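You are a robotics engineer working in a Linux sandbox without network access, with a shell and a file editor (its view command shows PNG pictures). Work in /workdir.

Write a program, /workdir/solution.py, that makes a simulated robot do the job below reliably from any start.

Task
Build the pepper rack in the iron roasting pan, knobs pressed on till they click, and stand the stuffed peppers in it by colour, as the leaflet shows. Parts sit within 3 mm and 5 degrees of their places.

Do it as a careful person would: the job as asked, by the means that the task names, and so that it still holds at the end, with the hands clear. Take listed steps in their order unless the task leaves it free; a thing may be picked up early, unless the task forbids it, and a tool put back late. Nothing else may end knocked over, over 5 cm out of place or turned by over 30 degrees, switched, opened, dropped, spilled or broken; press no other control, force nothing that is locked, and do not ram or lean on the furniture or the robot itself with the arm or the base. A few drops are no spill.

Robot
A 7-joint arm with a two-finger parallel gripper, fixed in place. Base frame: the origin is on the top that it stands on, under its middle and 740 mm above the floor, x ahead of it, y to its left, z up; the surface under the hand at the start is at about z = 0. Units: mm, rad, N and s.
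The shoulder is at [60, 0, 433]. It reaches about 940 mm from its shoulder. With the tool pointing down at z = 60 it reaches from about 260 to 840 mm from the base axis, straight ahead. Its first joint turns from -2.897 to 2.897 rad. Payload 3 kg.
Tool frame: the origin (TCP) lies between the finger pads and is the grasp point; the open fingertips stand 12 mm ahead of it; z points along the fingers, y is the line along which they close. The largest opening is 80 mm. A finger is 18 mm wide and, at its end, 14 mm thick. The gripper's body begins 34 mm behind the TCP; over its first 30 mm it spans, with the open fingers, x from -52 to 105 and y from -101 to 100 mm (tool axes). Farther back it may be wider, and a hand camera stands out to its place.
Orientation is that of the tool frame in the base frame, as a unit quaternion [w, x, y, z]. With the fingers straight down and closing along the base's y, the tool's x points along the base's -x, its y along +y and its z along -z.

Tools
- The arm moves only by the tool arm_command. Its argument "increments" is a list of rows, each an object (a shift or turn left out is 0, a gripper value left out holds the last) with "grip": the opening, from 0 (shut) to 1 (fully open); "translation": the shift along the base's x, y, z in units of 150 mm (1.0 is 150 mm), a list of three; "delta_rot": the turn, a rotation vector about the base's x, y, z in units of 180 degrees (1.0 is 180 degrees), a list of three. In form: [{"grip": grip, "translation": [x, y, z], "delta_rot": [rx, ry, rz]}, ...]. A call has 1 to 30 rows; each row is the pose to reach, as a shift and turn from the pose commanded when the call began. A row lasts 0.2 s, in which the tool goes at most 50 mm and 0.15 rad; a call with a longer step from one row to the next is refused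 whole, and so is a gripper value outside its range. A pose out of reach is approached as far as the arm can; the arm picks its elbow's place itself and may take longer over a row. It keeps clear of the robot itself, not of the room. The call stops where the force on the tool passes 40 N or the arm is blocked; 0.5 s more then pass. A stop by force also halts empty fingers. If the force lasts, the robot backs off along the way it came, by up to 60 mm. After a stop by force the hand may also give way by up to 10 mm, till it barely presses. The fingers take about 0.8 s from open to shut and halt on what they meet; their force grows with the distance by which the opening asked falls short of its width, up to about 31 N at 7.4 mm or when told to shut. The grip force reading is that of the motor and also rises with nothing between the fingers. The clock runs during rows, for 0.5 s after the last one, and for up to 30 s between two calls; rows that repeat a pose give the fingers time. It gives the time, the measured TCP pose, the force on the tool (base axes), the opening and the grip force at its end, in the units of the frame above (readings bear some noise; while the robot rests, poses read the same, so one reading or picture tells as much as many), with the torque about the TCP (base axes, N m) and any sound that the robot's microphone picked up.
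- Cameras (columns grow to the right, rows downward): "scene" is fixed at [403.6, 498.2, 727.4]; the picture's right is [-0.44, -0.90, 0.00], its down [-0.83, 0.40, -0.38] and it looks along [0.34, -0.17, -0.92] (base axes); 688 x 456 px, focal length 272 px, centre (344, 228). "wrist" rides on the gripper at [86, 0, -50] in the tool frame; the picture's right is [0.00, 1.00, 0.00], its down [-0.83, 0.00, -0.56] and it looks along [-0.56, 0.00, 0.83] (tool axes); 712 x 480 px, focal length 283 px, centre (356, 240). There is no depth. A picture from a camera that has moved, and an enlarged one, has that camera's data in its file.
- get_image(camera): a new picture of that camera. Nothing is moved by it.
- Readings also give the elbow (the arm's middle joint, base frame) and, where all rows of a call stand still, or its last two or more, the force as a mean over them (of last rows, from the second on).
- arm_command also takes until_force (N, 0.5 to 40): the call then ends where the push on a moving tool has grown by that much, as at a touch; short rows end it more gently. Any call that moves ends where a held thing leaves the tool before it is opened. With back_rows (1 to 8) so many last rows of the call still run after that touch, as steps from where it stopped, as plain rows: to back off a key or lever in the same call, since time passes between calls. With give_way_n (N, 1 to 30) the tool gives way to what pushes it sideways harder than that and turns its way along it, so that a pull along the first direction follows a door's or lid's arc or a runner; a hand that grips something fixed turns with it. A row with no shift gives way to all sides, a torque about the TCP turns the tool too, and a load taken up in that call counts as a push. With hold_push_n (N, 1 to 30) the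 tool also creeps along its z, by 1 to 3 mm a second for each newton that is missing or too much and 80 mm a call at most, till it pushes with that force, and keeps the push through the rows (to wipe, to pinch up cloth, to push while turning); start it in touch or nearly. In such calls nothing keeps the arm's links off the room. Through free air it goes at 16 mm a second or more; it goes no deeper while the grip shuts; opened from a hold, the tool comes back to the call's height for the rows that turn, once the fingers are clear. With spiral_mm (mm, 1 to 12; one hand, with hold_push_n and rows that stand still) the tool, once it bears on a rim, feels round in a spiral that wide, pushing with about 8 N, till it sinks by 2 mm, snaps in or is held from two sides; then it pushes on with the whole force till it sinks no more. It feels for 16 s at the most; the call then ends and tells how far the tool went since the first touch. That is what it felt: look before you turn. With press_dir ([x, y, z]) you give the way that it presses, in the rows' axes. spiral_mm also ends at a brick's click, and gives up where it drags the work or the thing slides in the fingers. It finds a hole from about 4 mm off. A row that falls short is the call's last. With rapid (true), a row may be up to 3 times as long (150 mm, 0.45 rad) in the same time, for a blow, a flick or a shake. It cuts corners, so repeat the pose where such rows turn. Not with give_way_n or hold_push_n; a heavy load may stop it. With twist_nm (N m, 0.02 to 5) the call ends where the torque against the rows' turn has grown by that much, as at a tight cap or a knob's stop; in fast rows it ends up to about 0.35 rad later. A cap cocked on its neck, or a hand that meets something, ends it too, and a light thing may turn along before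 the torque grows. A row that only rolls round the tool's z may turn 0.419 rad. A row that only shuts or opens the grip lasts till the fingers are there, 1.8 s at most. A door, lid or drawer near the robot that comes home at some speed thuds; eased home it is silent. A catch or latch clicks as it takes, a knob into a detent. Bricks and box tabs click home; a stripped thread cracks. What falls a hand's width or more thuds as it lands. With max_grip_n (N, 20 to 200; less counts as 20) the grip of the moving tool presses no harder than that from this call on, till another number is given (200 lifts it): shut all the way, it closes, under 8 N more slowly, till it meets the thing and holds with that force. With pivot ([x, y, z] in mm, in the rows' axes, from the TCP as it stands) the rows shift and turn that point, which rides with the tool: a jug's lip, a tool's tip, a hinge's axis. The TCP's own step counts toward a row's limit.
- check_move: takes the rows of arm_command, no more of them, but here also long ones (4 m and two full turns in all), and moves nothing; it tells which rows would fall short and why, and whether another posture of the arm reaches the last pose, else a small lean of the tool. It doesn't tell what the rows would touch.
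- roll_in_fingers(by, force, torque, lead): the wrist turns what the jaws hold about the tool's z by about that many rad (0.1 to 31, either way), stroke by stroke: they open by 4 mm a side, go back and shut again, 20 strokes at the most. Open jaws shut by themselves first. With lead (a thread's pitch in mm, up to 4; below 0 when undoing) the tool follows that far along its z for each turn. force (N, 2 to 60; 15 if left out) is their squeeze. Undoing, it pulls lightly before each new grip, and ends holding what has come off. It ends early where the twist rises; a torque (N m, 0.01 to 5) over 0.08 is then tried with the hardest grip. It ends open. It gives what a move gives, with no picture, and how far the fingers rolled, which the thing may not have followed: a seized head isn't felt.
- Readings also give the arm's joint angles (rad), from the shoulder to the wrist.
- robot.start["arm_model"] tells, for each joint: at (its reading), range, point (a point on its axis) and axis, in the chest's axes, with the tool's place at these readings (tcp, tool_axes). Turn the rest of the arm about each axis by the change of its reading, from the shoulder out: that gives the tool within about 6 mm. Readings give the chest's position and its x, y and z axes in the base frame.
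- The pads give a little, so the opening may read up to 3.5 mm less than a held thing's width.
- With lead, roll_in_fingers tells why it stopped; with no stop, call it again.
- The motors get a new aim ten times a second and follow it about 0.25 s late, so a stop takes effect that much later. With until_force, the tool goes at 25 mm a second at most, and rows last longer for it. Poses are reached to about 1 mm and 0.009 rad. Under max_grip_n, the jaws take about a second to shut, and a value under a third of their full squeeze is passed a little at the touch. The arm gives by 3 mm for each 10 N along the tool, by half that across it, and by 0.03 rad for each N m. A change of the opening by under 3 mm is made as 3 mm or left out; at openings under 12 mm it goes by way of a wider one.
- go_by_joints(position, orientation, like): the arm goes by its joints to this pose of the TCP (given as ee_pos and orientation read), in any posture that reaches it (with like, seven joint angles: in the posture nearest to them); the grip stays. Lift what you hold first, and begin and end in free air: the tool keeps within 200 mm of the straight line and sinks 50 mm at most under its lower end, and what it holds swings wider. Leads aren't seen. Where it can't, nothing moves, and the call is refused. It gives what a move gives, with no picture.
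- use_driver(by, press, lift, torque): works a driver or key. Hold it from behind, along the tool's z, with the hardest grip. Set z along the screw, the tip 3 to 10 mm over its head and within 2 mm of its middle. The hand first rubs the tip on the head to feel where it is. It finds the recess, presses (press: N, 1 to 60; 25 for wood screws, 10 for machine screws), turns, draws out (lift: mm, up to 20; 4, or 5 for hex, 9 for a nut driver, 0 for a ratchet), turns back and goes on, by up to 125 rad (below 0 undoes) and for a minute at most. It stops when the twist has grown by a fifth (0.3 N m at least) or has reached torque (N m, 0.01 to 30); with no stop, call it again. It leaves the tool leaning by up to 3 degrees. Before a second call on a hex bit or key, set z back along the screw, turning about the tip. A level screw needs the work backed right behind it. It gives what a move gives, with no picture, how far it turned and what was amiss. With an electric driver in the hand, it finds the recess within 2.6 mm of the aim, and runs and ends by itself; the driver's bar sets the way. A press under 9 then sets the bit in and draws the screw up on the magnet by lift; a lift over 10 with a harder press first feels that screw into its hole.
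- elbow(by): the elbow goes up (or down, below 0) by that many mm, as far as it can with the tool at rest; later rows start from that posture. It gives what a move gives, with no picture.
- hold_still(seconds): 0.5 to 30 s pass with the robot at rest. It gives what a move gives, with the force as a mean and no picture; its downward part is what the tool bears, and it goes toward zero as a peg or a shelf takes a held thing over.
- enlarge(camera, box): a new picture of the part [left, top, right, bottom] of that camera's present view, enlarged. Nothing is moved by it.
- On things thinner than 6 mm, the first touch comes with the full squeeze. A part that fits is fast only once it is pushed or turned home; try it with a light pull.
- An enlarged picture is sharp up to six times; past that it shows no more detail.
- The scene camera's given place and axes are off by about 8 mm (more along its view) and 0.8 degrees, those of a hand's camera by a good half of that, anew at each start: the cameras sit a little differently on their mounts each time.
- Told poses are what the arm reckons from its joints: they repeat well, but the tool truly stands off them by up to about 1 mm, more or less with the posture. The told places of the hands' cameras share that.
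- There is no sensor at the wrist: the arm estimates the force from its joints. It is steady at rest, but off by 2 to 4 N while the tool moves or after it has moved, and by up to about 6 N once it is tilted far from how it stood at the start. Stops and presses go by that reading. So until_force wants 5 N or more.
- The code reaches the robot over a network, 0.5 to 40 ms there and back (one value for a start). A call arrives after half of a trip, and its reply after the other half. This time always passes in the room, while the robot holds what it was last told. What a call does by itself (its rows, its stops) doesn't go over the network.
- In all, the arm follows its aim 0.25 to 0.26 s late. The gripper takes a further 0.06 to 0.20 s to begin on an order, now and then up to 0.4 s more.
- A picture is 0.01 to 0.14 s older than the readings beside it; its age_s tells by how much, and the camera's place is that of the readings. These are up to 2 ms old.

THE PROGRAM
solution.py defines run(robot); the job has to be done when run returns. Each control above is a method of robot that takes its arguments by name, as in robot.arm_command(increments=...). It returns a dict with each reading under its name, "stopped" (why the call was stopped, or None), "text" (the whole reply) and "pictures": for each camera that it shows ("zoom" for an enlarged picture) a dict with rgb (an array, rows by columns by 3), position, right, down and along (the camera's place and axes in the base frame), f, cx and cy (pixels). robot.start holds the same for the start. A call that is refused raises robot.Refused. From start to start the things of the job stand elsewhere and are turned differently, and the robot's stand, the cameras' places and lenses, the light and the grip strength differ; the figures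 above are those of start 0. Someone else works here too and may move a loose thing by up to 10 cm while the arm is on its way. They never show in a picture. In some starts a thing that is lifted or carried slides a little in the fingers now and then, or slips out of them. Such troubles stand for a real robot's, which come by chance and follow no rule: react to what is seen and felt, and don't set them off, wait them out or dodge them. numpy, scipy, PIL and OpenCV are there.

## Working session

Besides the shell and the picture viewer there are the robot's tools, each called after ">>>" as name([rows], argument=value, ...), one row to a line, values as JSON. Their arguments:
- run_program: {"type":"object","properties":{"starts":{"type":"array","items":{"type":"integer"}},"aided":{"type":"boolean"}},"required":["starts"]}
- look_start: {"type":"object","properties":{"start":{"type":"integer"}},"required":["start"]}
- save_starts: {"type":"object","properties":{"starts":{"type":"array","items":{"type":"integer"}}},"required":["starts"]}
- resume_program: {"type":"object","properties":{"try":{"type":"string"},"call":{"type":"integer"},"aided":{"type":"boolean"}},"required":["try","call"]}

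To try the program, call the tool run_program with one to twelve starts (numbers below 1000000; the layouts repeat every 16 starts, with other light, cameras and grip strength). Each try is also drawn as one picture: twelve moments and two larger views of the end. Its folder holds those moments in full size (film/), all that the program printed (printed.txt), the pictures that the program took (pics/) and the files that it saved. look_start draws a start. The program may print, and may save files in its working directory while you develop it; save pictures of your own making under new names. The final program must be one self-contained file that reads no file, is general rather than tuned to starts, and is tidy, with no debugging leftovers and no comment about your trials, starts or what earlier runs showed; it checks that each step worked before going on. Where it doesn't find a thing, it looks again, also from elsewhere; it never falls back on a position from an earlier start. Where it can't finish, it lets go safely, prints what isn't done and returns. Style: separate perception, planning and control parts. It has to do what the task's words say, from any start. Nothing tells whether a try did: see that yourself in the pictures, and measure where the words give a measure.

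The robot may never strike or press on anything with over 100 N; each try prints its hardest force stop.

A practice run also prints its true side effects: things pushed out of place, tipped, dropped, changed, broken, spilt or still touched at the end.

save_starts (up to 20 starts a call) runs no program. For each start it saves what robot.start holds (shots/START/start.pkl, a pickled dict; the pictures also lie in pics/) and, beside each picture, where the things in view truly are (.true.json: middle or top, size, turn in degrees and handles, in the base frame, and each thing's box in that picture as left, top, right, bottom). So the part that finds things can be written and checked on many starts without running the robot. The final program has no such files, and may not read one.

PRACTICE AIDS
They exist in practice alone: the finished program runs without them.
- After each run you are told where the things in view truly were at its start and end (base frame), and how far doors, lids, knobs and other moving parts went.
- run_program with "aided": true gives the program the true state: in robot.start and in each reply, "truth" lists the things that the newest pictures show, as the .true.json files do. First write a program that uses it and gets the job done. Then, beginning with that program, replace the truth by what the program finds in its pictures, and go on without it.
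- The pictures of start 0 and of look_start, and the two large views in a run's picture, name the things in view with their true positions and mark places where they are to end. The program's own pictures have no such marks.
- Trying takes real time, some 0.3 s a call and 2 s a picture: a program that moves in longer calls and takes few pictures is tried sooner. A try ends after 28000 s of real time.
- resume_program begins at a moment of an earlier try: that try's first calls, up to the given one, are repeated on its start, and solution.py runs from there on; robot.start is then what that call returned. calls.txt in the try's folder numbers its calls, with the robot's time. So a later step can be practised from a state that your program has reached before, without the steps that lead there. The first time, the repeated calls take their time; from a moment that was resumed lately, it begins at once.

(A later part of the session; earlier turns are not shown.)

```bash
cd /workdir && cat src/00_head.py src/10_geometry.py src/50_control.py
```

```text
"""Build the pepper rack in the roasting pan and stand the stuffed peppers in it.

The leaflet's steps: two legs into the pan's slots, the holed plate onto their pins, a knob pressed
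onto each pin, then the yellow peppers into the middle row, the green ones into the inner holes of
the outer rows and the red ones into the corners.

Units are mm, rad and N. A pose is a 4x4 matrix, in the base frame unless it is said otherwise.
Parts of the program: geometry, the things of the job, perception, planning, control, the job.
"""
import copy
from collections import Counter
from dataclasses import dataclass, field
from itertools import chain, islice, product

import cv2
import numpy as np
from scipy import ndimage
from scipy.optimize import least_squares, linear_sum_assignment
from scipy.spatial.transform import Rotation


class Setback(Exception):
    """A step did not work out; it may be tried again after a fresh look."""


# ======================================================================================= geometry

inverse = np.linalg.inv
norm = np.linalg.norm
POINTING_DOWN = np.diag([-1.0, 1.0, -1.0])


def frame(position=(0, 0, 0), turn=(0, 0, 0)):
    """The pose with this origin and rotation vector."""
    pose = np.eye(4)
    pose[:3, :3] = Rotation.from_rotvec(turn).as_matrix()
    pose[:3, 3] = position
    return pose


def level(x=0.0, y=0.0, z=0.0, yaw=0.0):
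    """An upright pose."""
    return frame((x, y, z), (0, 0, yaw))


def raised(pose, height):
    return level(z=height) @ pose


def turn_about(height, turn):
    """A turn about a point of the z axis."""
    return frame((0, 0, height), turn) @ level(z=-height)


def transform(pose, points):
    """Points (M, 3) under one pose, or under each of a stack of poses."""
    moved = np.asarray(points, float) @ np.swapaxes(pose[..., :3, :3], -1, -2)
    return moved + (pose[:3, 3] if pose.ndim == 2 else pose[:, None, :3, 3])


def turn_between(start, end):
    """The rotation vector that takes one pose's axes to another's."""
    return Rotation.from_matrix(end[..., :3, :3] @ np.swapaxes(start[..., :3, :3], -1, -2)).as_rotvec()


def nearest(poses, pose):
    """Of a stack of poses, the one that is turned least from a pose."""
    return poses[norm(turn_between(pose, poses), axis=1).argmin()]


def yaw_of(pose):
    return np.arctan2(pose[1, 0], pose[0, 0])


def tilt_of(pose):
    return np.arccos(np.clip(pose[2, 2], -1, 1))


def tool_pose(position, heading, lean=0.0, roll=0.0):
    """A tool pose, or a stack of them. The hand camera looks towards the heading, and a lean
    below zero raises it."""
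    angles = np.stack(np.broadcast_arrays(heading, roll, np.negative(lean)), -1)
    pose = np.zeros(angles.shape[:-1] + (4, 4))
    pose[..., :3, :3] = Rotation.from_euler("ZXY", angles).as_matrix() @ POINTING_DOWN
    pose[..., :3, 3] = position
    pose[..., 3, 3] = 1
    return pose


def tool_angles(pose):
    """Heading, lean and roll of a tool pose, or of a stack of them."""
    return (np.arctan2(-pose[..., 0, 1], pose[..., 1, 1]), np.arctan2(-pose[..., 2, 0], -pose[..., 2, 2]),
            np.arcsin(np.clip(pose[..., 2, 1], -1, 1)))


def wrap(angle, middle=0.0):
    return (angle - middle + np.pi) % (2 * np.pi) - np.pi + middle


def grid(centre, radius, step):
    """The points of a square grid that lie within a circle."""
    ticks = np.arange(-(radius // step), radius // step + 1) * step
    offsets = np.stack(np.meshgrid(ticks, ticks), -1).reshape(-1, 2)
    return offsets[norm(offsets, axis=1) <= radius] + np.asarray(centre[:2])


def outline(half_x, half_y, corner, z):
    """The vertices of a level rounded rectangle, counter-clockwise."""
    angles = np.linspace(0, 2 * np.pi, 48, endpoint=False) + np.pi / 48
    rays = np.stack([np.cos(angles), np.sin(angles)], 1)
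    points = np.sign(rays) * [half_x - corner, half_y - corner] + corner * rays
    return np.c_[points, np.full(len(points), z)]


def circle(radius, z, centre=(0, 0)):
    return outline(radius, radius, radius, z) + [centre[0], centre[1], 0]


def along(loop, count, measure=None):
    """Evenly spaced points on a closed polygon, with their unit tangents. The spacing is taken on
    `measure`, the same polygon in other coordinates, where that is given."""
    measure = loop if measure is None else measure
    lengths = norm(np.roll(measure, -1, 0) - measure, axis=1) + 1e-9
    ends = np.cumsum(lengths)
    stations = (np.arange(count) + 0.5) * ends[-1] / count
    side = np.searchsorted(ends, stations)
    steps = (np.roll(loop, -1, 0) - loop)[side]
    points = loop[side] + steps * (1 - (ends[side] - stations) / lengths[side])[:, None]
    return points, steps / (norm(steps, axis=1, keepdims=True) + 1e-9)


def turned_body(profile):
    """Surface points of a round body from its (height, radius) profile."""
    return np.concatenate([circle(radius, height) for height, radius in profile])


class Block:
    """A box with rounded upright edges: the stand-in for a solid in tests of clearance."""

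    def __init__(self, xs, ys, zs, corner=0.0, pose=np.eye(4)):
        spans = np.sort([xs, ys, zs], axis=1)
        self.half = (spans[:, 1] - spans[:, 0]) / 2
        self.pose = pose @ frame(spans.mean(1))
        self.corner = corner

    def under(self, pose):
        block = copy.copy(self)
        block.pose = pose @ self.pose
        return block

    def distance(self, points):
        local = np.abs((points - self.pose[:3, 3]) @ self.pose[:3, :3]) - self.half
        x, y = local[..., 0] + self.corner, local[..., 1] + self.corner
        side = np.hypot(np.maximum(x, 0), np.maximum(y, 0)) + np.minimum(np.maximum(x, y), 0) - self.corner
        end = local[..., 2]
        return np.hypot(np.maximum(side, 0), np.maximum(end, 0)) + np.minimum(np.maximum(side, end), 0)

    def surface(self, spacing):
        ticks = [np.linspace(-half, half, int(np.ceil(2 * half / spacing)) + 1) for half in self.half]
        points = np.stack(np.meshgrid(*ticks), -1).reshape(-1, 3)
        points = points[np.isclose(np.abs(points), self.half).any(1)]
        core = np.clip(points[:, :2], self.corner - self.half[:2], self.half[:2] - self.corner)
        beyond = points[:, :2] - core
        points[:, :2] = core + beyond * np.minimum(1, self.corner / (norm(beyond, axis=1, keepdims=True) + 1e-9))
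        return transform(self.pose, points)


def post(radius, zs, x=0.0, y=0.0):
    return Block((x - radius, x + radius), (y - radius, y + radius), zs, corner=radius)


# ======================================================================================== control

def straight(start, end, step):
    """Rows along a straight line."""
    shift, turn = end[:3, 3] - start[:3, 3], turn_between(start, end)
    count = max(1, int(np.ceil(max(norm(shift) / step, norm(turn) / ROW_TURN * ROW_SHIFT / step))))
    poses = np.array([frame(turn=turn * row / count) @ start for row in range(1, count + 1)])
    poses[:, :3, 3] = start[:3, 3] + np.arange(1, count + 1)[:, None] / count * shift
    return poses


class Arm:
    """Moves the tool by absolute poses and keeps the latest readings."""

    def __init__(self, robot):
        self.robot, self.reading = robot, robot.start
        self.aim = self.pose
        self.sounds = []

    @property
    def pose(self):
        w, x, y, z = self.reading["orientation"]
        return frame(self.reading["ee_pos"], Rotation.from_quat([x, y, z, w]).as_rotvec())

    @property
    def opening(self):
        return self.reading["gripper_width"]

    @property
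    def angles(self):
        return np.array(self.reading["joint angles"])

    def heard(self, word):
        return any(word in sound for sound in self.sounds)

    def rows(self, poses):
        shifts, turns = (poses[:, :3, 3] - self.aim[:3, 3]) / 150, turn_between(self.aim, poses) / np.pi
        for previous, turn in zip(turns, turns[1:]):
            if previous @ turn < -0.3:
                turn -= 2 * turn / norm(turn)
        return [{"translation": shift.tolist(), "delta_rot": turn.tolist()} for shift, turn in zip(shifts, turns)]

    def note(self, reply):
        """Take in a reply; gives the reason why the move ended early, if it did."""
        self.reading = reply
        if reply.get("heard"):
            self.sounds.append(str(reply["heard"]))
        return reply["stopped"] or next((key for key in reply if key.startswith("out of reach")), None)

    def command(self, poses, opening=None, **options):
        """Run rows, in as many calls as they need; gives the reason why they ended early, if they did."""
        for batch in np.array_split(poses, (len(poses) + 21) // 22):
            rows = self.rows(batch)
            if opening is not None:
                rows[0]["grip"] = float(np.clip(opening / 80, 0, 1))
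            try:
                ended = self.note(self.robot.arm_command(increments=rows, **options))
            except self.robot.Refused as refusal:
                raise Setback(f"a move was refused: {refusal}") from refusal
            if ended:
                self.aim = self.pose
                return ended
            self.aim = batch[-1]
        if norm(self.aim[:3, 3] - self.pose[:3, 3]) > 2.5:
            self.aim = self.pose
        return None

    def follow(self, poses, opening=None):
        ended = self.command(poses, opening)
        if ended:
            raise Setback(f"a move ended early: {ended[:90]}")

    def slide(self, goal, step=25.0):
        poses = straight(self.aim, goal, step)
        self.follow(np.concatenate([poses, poses[-1:]]))

    def touch(self, goal, force, step=4.0):
        """Go slowly towards a pose till the push has grown by `force`; tells whether it did."""
        start = self.aim
        ended = self.command(straight(start, goal, step), until_force=force)
        if ended and "force" not in ended:
            raise Setback(f"a slow move ended early: {ended[:90]}")
        if ended:
            way = (goal - start)[:3, 3]
            self.aim = goal.copy()
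            self.aim[:3, 3] = start[:3, 3] + way * ((self.pose - start)[:3, 3] @ way) / (way @ way)
        return bool(ended)

    def feel_in(self, force):
        """Bear down on what has been met, and feel round for the way in."""
        self.command(np.array([self.aim] * 3), hold_push_n=force, spiral_mm=5.0, press_dir=[0, 0, -1])
        self.aim = self.pose

    def align(self, goal):
        """Take out the small error with which poses are reached."""
        for _ in range(2):
            shift, turn = (goal - self.pose)[:3, 3], turn_between(self.pose, goal)
            if norm(shift[:2]) < 0.3 and norm(turn) < 0.004:
                return
            aim = frame(turn=turn) @ self.aim
            aim[:3, 3] = self.aim[:3, 3] + shift
            self.slide(aim, 10)

    def grip(self, opening, squeeze=200.0):
        self.command(self.aim[None], opening, max_grip_n=squeeze)

    def can_follow(self, poses):
        some = np.unique(np.linspace(0, len(poses) - 1, 30).round().astype(int))
        return "fall short" not in self.robot.check_move(increments=self.rows(poses[some]))["text"]

    def take_posture(self, angles, pose):
        """Swing the joints round to a posture that holds the tool at a pose; tells whether the arm has moved."""
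        x, y, z, w = Rotation.from_matrix(pose[:3, :3]).as_quat()
        try:
            reply = self.robot.go_by_joints(position=pose[:3, 3].tolist(), orientation=[w, x, y, z],
                                            like=angles.tolist())
        except self.robot.Refused:
            return False
        self.aim = self.pose if self.note(reply) else pose
        return True


class Mover:
    """Takes the hand, with what it holds, from place to place."""

    def __init__(self, arm, planner, world):
        self.arm, self.planner, self.world = arm, planner, world

    @property
    def load(self):
        return None if self.world.hold is None else self.world.hold.points()

    def mend_posture(self):
        arm = self.arm
        angles = self.planner.better_posture(arm.aim, arm.angles, arm.opening, self.load)
        if angles is not None:
            arm.take_posture(angles, arm.aim)

    def unwind(self):
        """Leave a wound-up posture; tells whether that was done."""
        arm = self.arm
        stages = self.planner.way_out(arm.aim, arm.angles, arm.opening, self.load)
        return bool(stages) and all(arm.take_posture(*stage) for stage in stages)

    def travel(self, goal, opening=None):
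        """Go to a pose, in stretches between which the posture is mended; tells whether there was a way."""
        arm = self.arm
        for _ in range(6):
            self.mend_posture()
            for route in islice(self.planner.routes(arm.aim, goal, max(arm.opening, opening or 0), self.load), 8):
                swing = np.abs(polar(route)[:, 0] - polar(arm.aim)[0])
                stretch = route[swing < 0.9] if swing.max() > 1.3 else route
                if arm.can_follow(stretch):
                    break
            else:
                if self.unwind():
                    continue
                return False
            arm.follow(stretch, opening)
            if len(stretch) == len(route):
                self.mend_posture()
                return True
        return False

    def lift(self, height):
        """Draw the held part gently out of its holder, and take it up by this height."""
        arm = self.arm
        top = arm.aim[2, 3] + height
        arm.slide(raised(arm.aim, HOLDER_HEIGHT + 3), 8)
        aside = self.planner.sidestep(arm.aim, arm.opening, self.load)
        if not np.allclose(aside, arm.aim):
            arm.slide(aside, 8)
        self.rise(top)

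    def rise(self, height):
        """Go straight up to a height, and outwards as well where the robot's own body is in the way."""
        arm = self.arm
        for outward in (0, 8, 16, 30):
            goal = from_polar(polar(arm.aim) + (0, outward, max(0, height - arm.aim[2, 3]), 0, 0, 0))
            ended = arm.command(straight(arm.aim, goal, 12 if outward else 25))
            if not ended:
                return
            if not ended.startswith("out of reach"):
                break
        raise Setback(f"the hand could not rise: {ended[:90]}")


class Eyes:
    """Takes pictures with the hand camera."""

    def __init__(self, robot, arm):
        self.robot, self.arm = robot, arm
        picture = robot.start["pictures"]["wrist"]
        tool = frame(robot.start["ee_pos"],
                     Rotation.from_matrix(np.transpose(robot.start["arm_model"]["tool_axes"])).as_rotvec())
        self.told_mount = inverse(tool) @ camera_pose(picture)
        self.camera = Camera(self.told_mount)
        self.whole = View(picture, self.camera, tool)

    def look(self, points=None, screens=()):
        """A view, enlarged on these points where that helps, less the fingers and the screens."""
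        size = np.array(self.whole.mask.shape[::-1])
        zoom = 1.0
        if points is not None:
            self.whole.carrier = self.arm.pose
            pixels = np.clip(self.whole.project(points), 0, size)
            low, high = pixels.min(0) - 25, pixels.max(0) + 25
            zoom = min(3.0, (size / (high - low)).min())
        if zoom < 1.2:
            picture = self.robot.get_image(camera="wrist")["pictures"]["wrist"]
        else:
            half = size / zoom / 2
            middle = np.clip((low + high) / 2, half, size - half)
            box = np.r_[middle - half, middle + half].tolist()
            picture = self.robot.enlarge(camera="wrist", box=box)["pictures"]["zoom"]
        # The camera's axes are told more finely than the tool's.
        tool = camera_pose(picture) @ inverse(self.told_mount)
        tool[:3, 3] = self.arm.pose[:3, 3]
        fingers = [transform(tool, box_corners(*span)) for span in finger_spans(self.arm.opening)]
        return View(picture, self.camera, tool).without(fingers + list(screens))
```

```bash
cd /workdir && cat src/60_job.py
```

```text
# ======================================================================================== the job

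SCANS = [(65, 20, -25, -70), (80, 42, 0, -45), (55, 10, -35, -80)]
SIDES = [(0, -15), (75, -25), (-60, -25), (130, -25)]
EMPTY = 3.0


class Scout:
    """Takes the hand camera round, and keeps the world up to date with what it shows."""

    def __init__(self, eyes, mover, planner, world):
        self.eyes, self.mover, self.planner, self.world = eyes, mover, planner, world
        self.arm = mover.arm
        self.searches = 0

    def look(self, thing=None):
        """A view from where the hand is, enlarged on a thing."""
        hold = self.world.hold
        carried = [] if hold is None else Thing(hold.part.kind, self.arm.pose @ hold.pose).pieces()
        return self.eyes.look(None if thing is None else np.concatenate(thing.pieces()), carried)

    def views_of(self, target, sides, distance=240.0, thing=None):
        """Views of a point. Each side is a wished heading, from the way that the arm points, and lean (degrees)."""
        views, mount = [], self.eyes.camera.mount
        poses, cost = self.planner.viewpoints(target, distance, mount, self.arm.opening, self.mover.load)
        _, _, _, headings, leans, _ = np.degrees(polar(poses).T)
        for heading, lean in sides:
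            wished = cost + np.abs(headings - heading) / 30 + np.abs(leans - lean) / 20
            for index in np.argsort(wished)[:4]:
                if np.isfinite(wished[index]) and self.mover.travel(poses[index]):
                    views.append(self.look(thing))
                    cost[index] = np.inf
                    break
        return views

    def scan(self, azimuths):
        """Views of the whole table, from high up and close to the robot."""
        start = polar(self.arm.aim)
        azimuths = np.radians(azimuths) * (1 if start[0] > 0 else -1)
        stops = [(azimuth, 340, CEILING, 0, 0, 0) for azimuth in azimuths]
        stops += [(azimuth, 320, CEILING, 0, np.radians(-25), 0) for azimuth in azimuths[::-1]]
        corners, views = [start, np.r_[start[:2], CEILING, start[3:]], np.r_[start[0], 340, CEILING, start[3:]]], []
        for stop in np.array(stops):
            self.arm.follow(sweep(corners + [stop]))
            views.append(self.look())
            corners = [stop]
        return views

    def single(self, kind, views, centre, radius, mount_freedom=FIXED):
        """Find the one large thing of its kind. The fit may correct the camera's mount."""
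        for thing, result in find(kind, views, self.world, centre, radius, mount_freedom=mount_freedom):
            self.eyes.camera.mount = self.eyes.camera.mount @ result.mount_error
            return thing
        raise Setback(f"the {kind.name} was not found")

    def calibrate(self, plate, far_views):
        """Work out how the camera sits from near and far views of the plate's holes; gives the near ones."""
        views = self.views_of(plate.middle, [(-70, -25), (-20, 5), (20, -40), (70, -10), (120, -25)], 225.0)
        result, _ = locate(plate, views + far_views, self.world, 9, MOUNT_ERROR)
        if len(views) < 3 or result.support < 0.85:
            raise Setback("the hand camera could not be calibrated on the plate")
        self.eyes.camera.mount = self.eyes.camera.mount @ result.mount_error
        plate.pose = result.pose
        return views

    def survey(self, azimuths):
        """Find all the things of the job afresh."""
        world = self.world
        world.forget()
        self.eyes.camera.mount = self.eyes.told_mount
        views = self.scan(azimuths)
        world.set_pan(self.single(PAN, views, (250, 0), 620, MOUNT_ERROR))
        plate = self.single(PLATE, views, world.pan.middle, 520, MOUNT_ERROR)
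        world.leaflet = self.single(LEAFLET, views, world.pan.middle, 340)
        world.add(plate)
        near_views = self.calibrate(plate, views)
        legs = self.gather(LEG, plate.middle, 260, near_views)
        world.set_board(plate, legs[0])
        self.gather(KNOB, plate.middle, 260, near_views)
        self.find_pan_again(measured_before=False)
        peppers = find(PEPPER, views, world, world.pan.middle, 520, len(ALL_HOLES))
        if not peppers:
            raise Setback("the peppers were not found")
        self.gather(PEPPER, np.median([pepper.middle for pepper, _ in peppers], axis=0), 200)

    def gather(self, kind, centre, radius, views=()):
        """Find the standing parts of a kind round a place, from more and more sides. The missing ones are lost."""
        world, centre = self.world, np.r_[centre[:2], 30]
        steps = [step for step in world.steps if step[0].kind is kind]
        for side in SIDES:
            missing = sum(map(len, steps)) - len(world.supply(kind))
            if missing:
                views = views or self.views_of(centre, [side], 260.0)
                for part, _ in find(kind, views, world, centre, radius, missing):
                    world.add(part)
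                views = ()
        if not world.supply(kind):
            raise Setback(f"no {kind.name} was found")
        for step in steps:
            for seat in step[len(world.supply(kind, step[0].colour)):]:
                world.lose(Thing(kind, level(*world.supply(kind)[0].pose[:3, 3]), seat.colour))
        return world.supply(kind)

    def confirm(self, thing, views, slack=3.0):
        """Tells whether the views show a thing where it is believed to be, and sharpens that belief."""
        pose = recognise(thing, views, self.world, slack) if views else None
        if pose is not None:
            self.world.move(thing, pose)
        return pose is not None

    def confirm_pan(self, views):
        """Confirm the pan by the plate on it, else by its outline."""
        return any(self.confirm(base, views) for base in self.world.bases)

    def measure_pan(self, views):
        """Fit the pan where it is believed to be and where a search leads; tells whether the best fit was sure.
        The slots' edges can pass for the pan's ends, so each guess is also shifted lengthwise."""
        world, believed = self.world, self.world.pan.pose
        for base in world.bases:
            found, fits = find(base.kind, views, World(), base.middle, 130, foot=base.pose[2, 3]), []
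            guesses = [base.pose] + [nearest(moved.pose @ base.kind.turns, base.pose) for moved, _ in found]
            for guess, (shift, slack) in product(guesses, ((0, 2), (0, 8), (-14, 8), (14, 8), (-28, 8), (28, 8))):
                world.move(base, guess @ level(x=shift))
                fits.append(locate(base, views, world, slack)[0])
            world.move(world.pan, believed)
            best = max(fits, key=lambda result: result.evidence)
            if is_sure(base, best):
                world.move(base, best.pose)
                return True
        return False

    def find_pan_again(self, measured_before=True):
        """Measure the pan from several sides. If it is partly hidden, views that bear out an earlier measure do."""
        views = []
        for sides in (SIDES[:3], SIDES[3:]):
            views += self.views_of(self.world.pan.middle, sides, 270.0)
            if views and self.measure_pan(views):
                return
        if not (measured_before and self.confirm_pan(views)):
            raise Setback("the pan was not found again")

    def find_lost(self):
        """Search for each lost part round the place where it was, and then all over the table."""
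        world, searched = self.world, []
        while part := next((part for part in world.lost if part not in searched), None):
            searched.append(part)
            self.searches += 1
            centre = np.r_[part.middle[:2], 30]
            sides = np.add(SIDES[:3], (25 * (self.searches % 3), 0))
            views = self.views_of(centre, sides, 250.0)
            found = self.pick_out(part, views, centre, 140, 100)
            if self.check_neighbours(centre, views) and not found:
                found = self.pick_out(part, views, centre, 140, 100)
            if not found and not self.pick_out(part, self.scan(SCANS[self.searches % 3]), centre, 520, 33):
                print(f"A {part.name} was not found.")

    def pick_out(self, part, views, centre, radius, ceiling):
        """Look closely at the likeliest places of a lost part in these views; tells whether it was at one."""
        def unmoved():
            pose = recognise(part, views, self.world, 6)
            return [] if pose is None else [pose]

        def standing():
            found = find(part.kind, views, self.world, centre, radius, 2)
            return [thing.pose for thing, _ in found if thing.colour == part.colour]

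        def fallen():
            return find_fallen(part, views, self.world, centre, radius, ceiling)[:3]

        for pose in (pose for finder in (unmoved, standing, fallen) if views for pose in finder()):
            guess = Thing(part.kind, pose, part.colour)
            if self.examine(guess):
                self.world.regain(part, guess.pose)
                return True
        return False

    def examine(self, part):
        """Tells whether close views from three sides show a part about where it is guessed to be, and fits it."""
        views = self.views_of(part.middle, SIDES[:3], 210.0, part)
        if len(views) < 2:
            return False
        if part.kind is PEPPER and part.upright and self.confirm(part, views, 8):
            return True
        result, clearness = refit(part, views, self.world, 5.0)
        part.pose = result.pose
        apart = all(norm(part.middle - other.middle) > 12 for other in self.world.things() if other.kind is part.kind)
        return apart and result.support > 0.6 and result.evidence > 27 * len(views) and clearness > 0.2

    def check_up(self, part):
        """See how a part that has just been let go has settled."""
        guess = copy.copy(part)
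        self.world.lose(part)
        if self.examine(guess):
            self.world.regain(part, guess.pose)
        else:
            self.find_lost()

    def check_neighbours(self, centre, views):
        """Loose parts that should show in these views and don't are lost too; tells whether any are."""
        world = self.world
        gone = [part for part in world.loose if norm(part.middle - centre) < 160 and not self.confirm(part, views)
                and any(view.without(world.screens(part), part.middle[2]).shows(part.middle) for view in views)]
        for part in gone:
            world.lose(part)
        return bool(gone)

    def measure_hold(self):
        """See how the part lies in the fingers now."""
        hold = self.world.hold
        if hold.grasp.play is None:
            return
        view = self.eyes.look(transform(self.arm.pose @ hold.pose, np.concatenate(hold.part.kind.pieces)))
        result = fit_in_hand(hold, view)
        if result.support > 0.5 and norm((result.pose - view.carrier @ hold.taken)[:3, 3]) < 14:
            hold.pose = inverse(view.carrier) @ result.pose


class Job:
    """The leaflet's steps, each checked and, after a setback, tried again."""

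    PATIENCE = 14

    def __init__(self, robot):
        self.world = World()
        self.arm = Arm(robot)
        self.planner = Planner(robot.start, self.world)
        self.mover = Mover(self.arm, self.planner, self.world)
        self.scout = Scout(Eyes(robot, self.arm), self.mover, self.planner, self.world)

    def run(self):
        world = self.world
        self.prepare()
        attempts, most_built, troubled = 0, 0, bool(world.lost)
        while attempts < self.PATIENCE:
            attempts += 1
            try:
                if troubled:
                    self.recover()
                troubled = False
                if not world.open_seats():
                    return self.review([seat for seat in world.built if seat.kind.round])
                self.advance(world.open_seats())
            except Setback as setback:
                troubled = True
                print(f"Setback: {setback}.")
            if len(world.built) > most_built:
                attempts, most_built = 0, len(world.built)
        raise Setback("too many attempts brought no progress")

    def prepare(self):
        for azimuths in SCANS:
            try:
                return self.scout.survey(azimuths)
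            except Setback as setback:
                print(f"Setback: {setback}.")
        raise Setback("not all of the things were found")

    def advance(self, seats):
        """Bring one part to one of these seats, or a stage nearer to it. Fallen parts come first."""
        planner, kind = self.planner, seats[0].kind
        parts = self.world.supply(kind, seats[0].colour)
        if not parts:
            raise Setback(f"there is no {seats[0].colour or 'other'} {kind.name}")
        for part, seat in ((part, seat) for part in parts for seat in seats if kind is KNOB and seat.bears(part, 20)):
            return self.press_again(part, seat)
        fallen = [part for part in parts if not part.upright]
        aloof = [max(seats, key=lambda seat: norm(seat.pose[:3, 3] - fallen[0].middle))] if fallen else seats
        rescues = (way for part in fallen for way in planner.rescues(part, seats)[:12])
        transfers = islice(planner.transfers([part for part in parts if part.upright], aloof), 20)
        transfer = next(filter(self.approach, chain(rescues, transfers)), None)
        if transfer is None:
            planner.daring = min(planner.daring + 2, 6)
            for part in parts:
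                self.world.lose(part)
            raise Setback(f"no way was found to move a {parts[0].name}")
        self.take(transfer)
        planner.daring = 0.0
        self.mover.lift(kind.hover)
        self.deliver(transfer.spot, seats)

    def press_again(self, knob, seat):
        """Press on a knob that is on its pin already, and may be fast there."""
        transfer = next(filter(self.approach, islice(self.planner.transfers([knob], [seat]), 4)), None)
        if transfer is None:
            raise Setback("no way was found to press the knob on")
        self.take(transfer)
        self.arm.sounds.clear()
        self.arm.touch(raised(self.arm.aim, -25), KNOB.push, 3)
        self.press()
        self.let_go(seat, True)

    def approach(self, transfer):
        """Go to above a part, and tell whether the whole of its transfer can be made from there."""
        part, grasp = transfer.part, transfer.grasp
        above, over = raised(transfer.pick, part.kind.hover), raised(transfer.place, part.kind.hover)
        load = Hold(part, grasp, inverse(transfer.pick) @ part.pose).points()
        onward = next(self.planner.routes(above, over, grasp.width, load, part), None)
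        dip = np.concatenate([straight(above, transfer.pick, 6), straight(transfer.pick, above, 6)])
        return (onward is not None and self.mover.travel(above, grasp.opening) and self.arm.can_follow(dip)
                and self.arm.can_follow(np.concatenate([onward, straight(over, transfer.place, 20)])))

    def take(self, transfer):
        """From above a part, look at it once more, go down and grip it."""
        arm, world, part, grasp = self.arm, self.world, transfer.part, transfer.grasp
        part.pose = transfer.pick @ inverse(grasp.tool)
        if not self.scout.confirm(part, [self.scout.look(part)]):
            self.planner.failures[grasp] += 1
            world.lose(part)
            raise Setback(f"the {part.name} is not where it was")
        pick = part.pose @ grasp.tool
        arm.slide(raised(pick, 28))
        arm.align(raised(pick, 28))
        if arm.touch(raised(arm.aim, -28), 8.0):
            arm.slide(raised(arm.aim, 0.5))
        reached = (arm.pose - pick)[2, 3] < 4
        if reached:
            arm.grip(0, part.kind.squeeze)
        if not reached or abs(arm.opening - grasp.width) > 3:
            arm.grip(grasp.opening)
            self.planner.failures[grasp] += 1
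            world.lose(part)
            raise Setback(f"the fingers did not get hold of the {part.name}")
        world.loose.remove(part)
        world.hold = Hold(part, grasp, inverse(arm.pose) @ part.pose)

    def deliver(self, wished, seats):
        """Put the held part on the wished spot, else on one of the seats, else where it can be taken afresh."""
        planner, part, grasp = self.planner, self.world.hold.part, self.world.hold.grasp
        if part.kind is KNOB and grasp not in KNOB.grasps:
            seats = []
        misfits = 0
        for spot in dict.fromkeys([wished] * bool(wished) + seats + planner.stations(part) + planner.beds(part)):
            while (misfits < 2 or spot not in seats) and self.hover_over(spot):
                if self.lower_onto(spot, spot in seats, misfits):
                    return self.let_go(spot, spot in seats)
                misfits += 1
                print(f"Setback: the {part.name} did not go home.")
        raise Setback(f"the {part.name} could not be put down")

    def placing(self, spot):
        """The tool pose nearest to the present one that puts the held part on a spot."""
        hold = self.world.hold
        return nearest(hold.grasp.placings(self.world.aim(spot) @ spot.kind.turns, inverse(hold.pose)), self.arm.aim)

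    def hover_over(self, spot):
        """Bring the held part over a spot, and see to it that both are where they are believed to be."""
        world, scout = self.world, self.scout
        for leeway in (1, 1.5, 2, 3):
            places = self.planner.placings(world.hold, spot)[:3]
            if not any(self.mover.travel(raised(place, spot.kind.hover)) for place in places):
                return False
            planned = self.placing(spot)
            self.check_hold()
            scout.measure_hold()
            if spot.owner is world.pan and not scout.confirm_pan([scout.look(world.pan)]):
                back = self.arm.aim
                scout.find_pan_again()
                if not self.mover.travel(back):
                    continue
            place = self.placing(spot)
            if norm((place - planned)[:3, 3]) < 4 * leeway and norm(turn_between(planned, place)) < 0.05 * leeway:
                return True
        return False

    def lower_onto(self, spot, is_seat, misfits):
        """Lower the held part; tells whether it went home. If not, it is raised again. After some misfits,
        it is left on whatever it meets."""
        arm, kind, lifted = self.arm, spot.kind, self.world.hold.grasp.lift > 0
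        place = self.placing(spot)
        arm.slide(raised(place, kind.pauses[0]))
        arm.sounds.clear()
        for top, bottom in zip(kind.pauses, kind.pauses[1:] + (0 if lifted else -10 - 5 * misfits,)):
            arm.align(raised(place, top))
            if touched := arm.touch(raised(arm.aim, bottom - top), kind.push, 3):
                break
        feel = misfits > 0 and is_seat and kind in (LEG, KNOB)
        if touched and feel and (arm.pose - place)[2, 3] > kind.home_gap:
            arm.feel_in(kind.push)
        home = misfits > 2 or (touched or lifted) and (arm.pose - place)[2, 3] < kind.home_gap
        if kind is KNOB and is_seat:
            home = touched and (home or feel) and self.press()
        self.check_hold()
        if not home:
            self.mover.rise(place[2, 3] + kind.hover)
        return home

    def press(self):
        """Press the held knob down, harder and harder; tells whether it clicked."""
        arm = self.arm
        for force in (22, 32):
            if not arm.heard("snap"):
                arm.touch(raised(arm.aim, -10), force, 1)
        return arm.heard("snap")

    def let_go(self, spot, is_seat):
        """Open the fingers, rise, and look whether the part has stayed as it should."""
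        arm, world, scout = self.arm, self.world, self.scout
        part, grasp = world.hold.part, world.hold.grasp
        arm.grip(grasp.release)
        part.pose, world.hold = spot.pose, None
        seated = is_seat and part.kind.round and grasp.slant is None
        if seated:
            world.built[spot] = part
        else:
            world.loose.append(part)
        top = arm.aim[2, 3] + part.kind.hover
        arm.slide(raised(arm.aim, 20), 10)
        self.mover.rise(top)
        if not seated:
            scout.check_up(part)
        elif self.astray([spot], [scout.look(world.pan)]):
            self.review([spot])

    def astray(self, seats, views):
        """Those of the seats in which the views don't show the built part."""
        world = self.world
        if not views:
            return seats
        self.scout.confirm_pan(views)
        seen = {seat: recognise(world.built[seat], views, world) for seat in seats}
        return [seat for seat, pose in seen.items() if pose is None or norm((pose - seat.pose)[:2, 3]) > TOLERANCE]

    def review(self, seats):
        """Look at built parts from other sides; those that no view shows in their seats are lost."""
        for side in SIDES[:3]:
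            if seats:
                views = self.scout.views_of(np.mean([seat.pose[:3, 3] for seat in seats], axis=0) + (0, 0, 30), [side],
                                            thing=self.world.pan)
                seats = self.astray(seats, views)
        for seat in seats:
            self.world.lose(self.world.built[seat])
        if seats:
            raise Setback(f"a {seats[0].kind.name} does not stand in its place")

    def check_hold(self):
        hold = self.world.hold
        if hold is not None and self.arm.opening < EMPTY:
            raise Setback(f"the {hold.part.name} slipped out of the fingers")

    def recover(self):
        """After a setback: get clear, put down the part if it is still held, and search for what is lost."""
        arm, world, hold = self.arm, self.world, self.world.hold
        if hold is not None:
            arm.grip(0, hold.part.kind.squeeze)
            if arm.opening < EMPTY:
                hold.part.pose, world.hold = arm.pose @ hold.pose, None
                world.lose(hold.part)
        self.mover.rise(max(arm.aim[2, 3], 150))
        self.scout.find_pan_again()
        if world.hold is not None:
            self.deliver(None, world.open_seats())
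        self.scout.find_lost()

    def give_up(self):
        """Set down what is held, take the hand clear and tell what is left."""
        arm, world = self.arm, self.world
        try:
            if world.hold is not None:
                arm.touch(raised(arm.aim, -arm.aim[2, 3]), 6.0)
                arm.grip(world.hold.grasp.release)
            self.mover.rise(max(arm.aim[2, 3], 180))
        except Setback as setback:
            print(f"The hand is not clear: {setback}.")
        for step, (kind, colour, seats) in zip(world.steps or [[]] * len(STEPS), STEPS):
            left = len(seats) - sum(seat in world.built for seat in step)
            if left:
                print(f"Not done: {left} x {Thing(kind, None, colour).name}.")


def run(robot):
    job = Job(robot)
    try:
        job.run()
        print("The rack is built and the peppers stand in it.")
    except (Setback, robot.Refused) as reason:
        print(f"Giving up: {reason}.")
        job.give_up()
```

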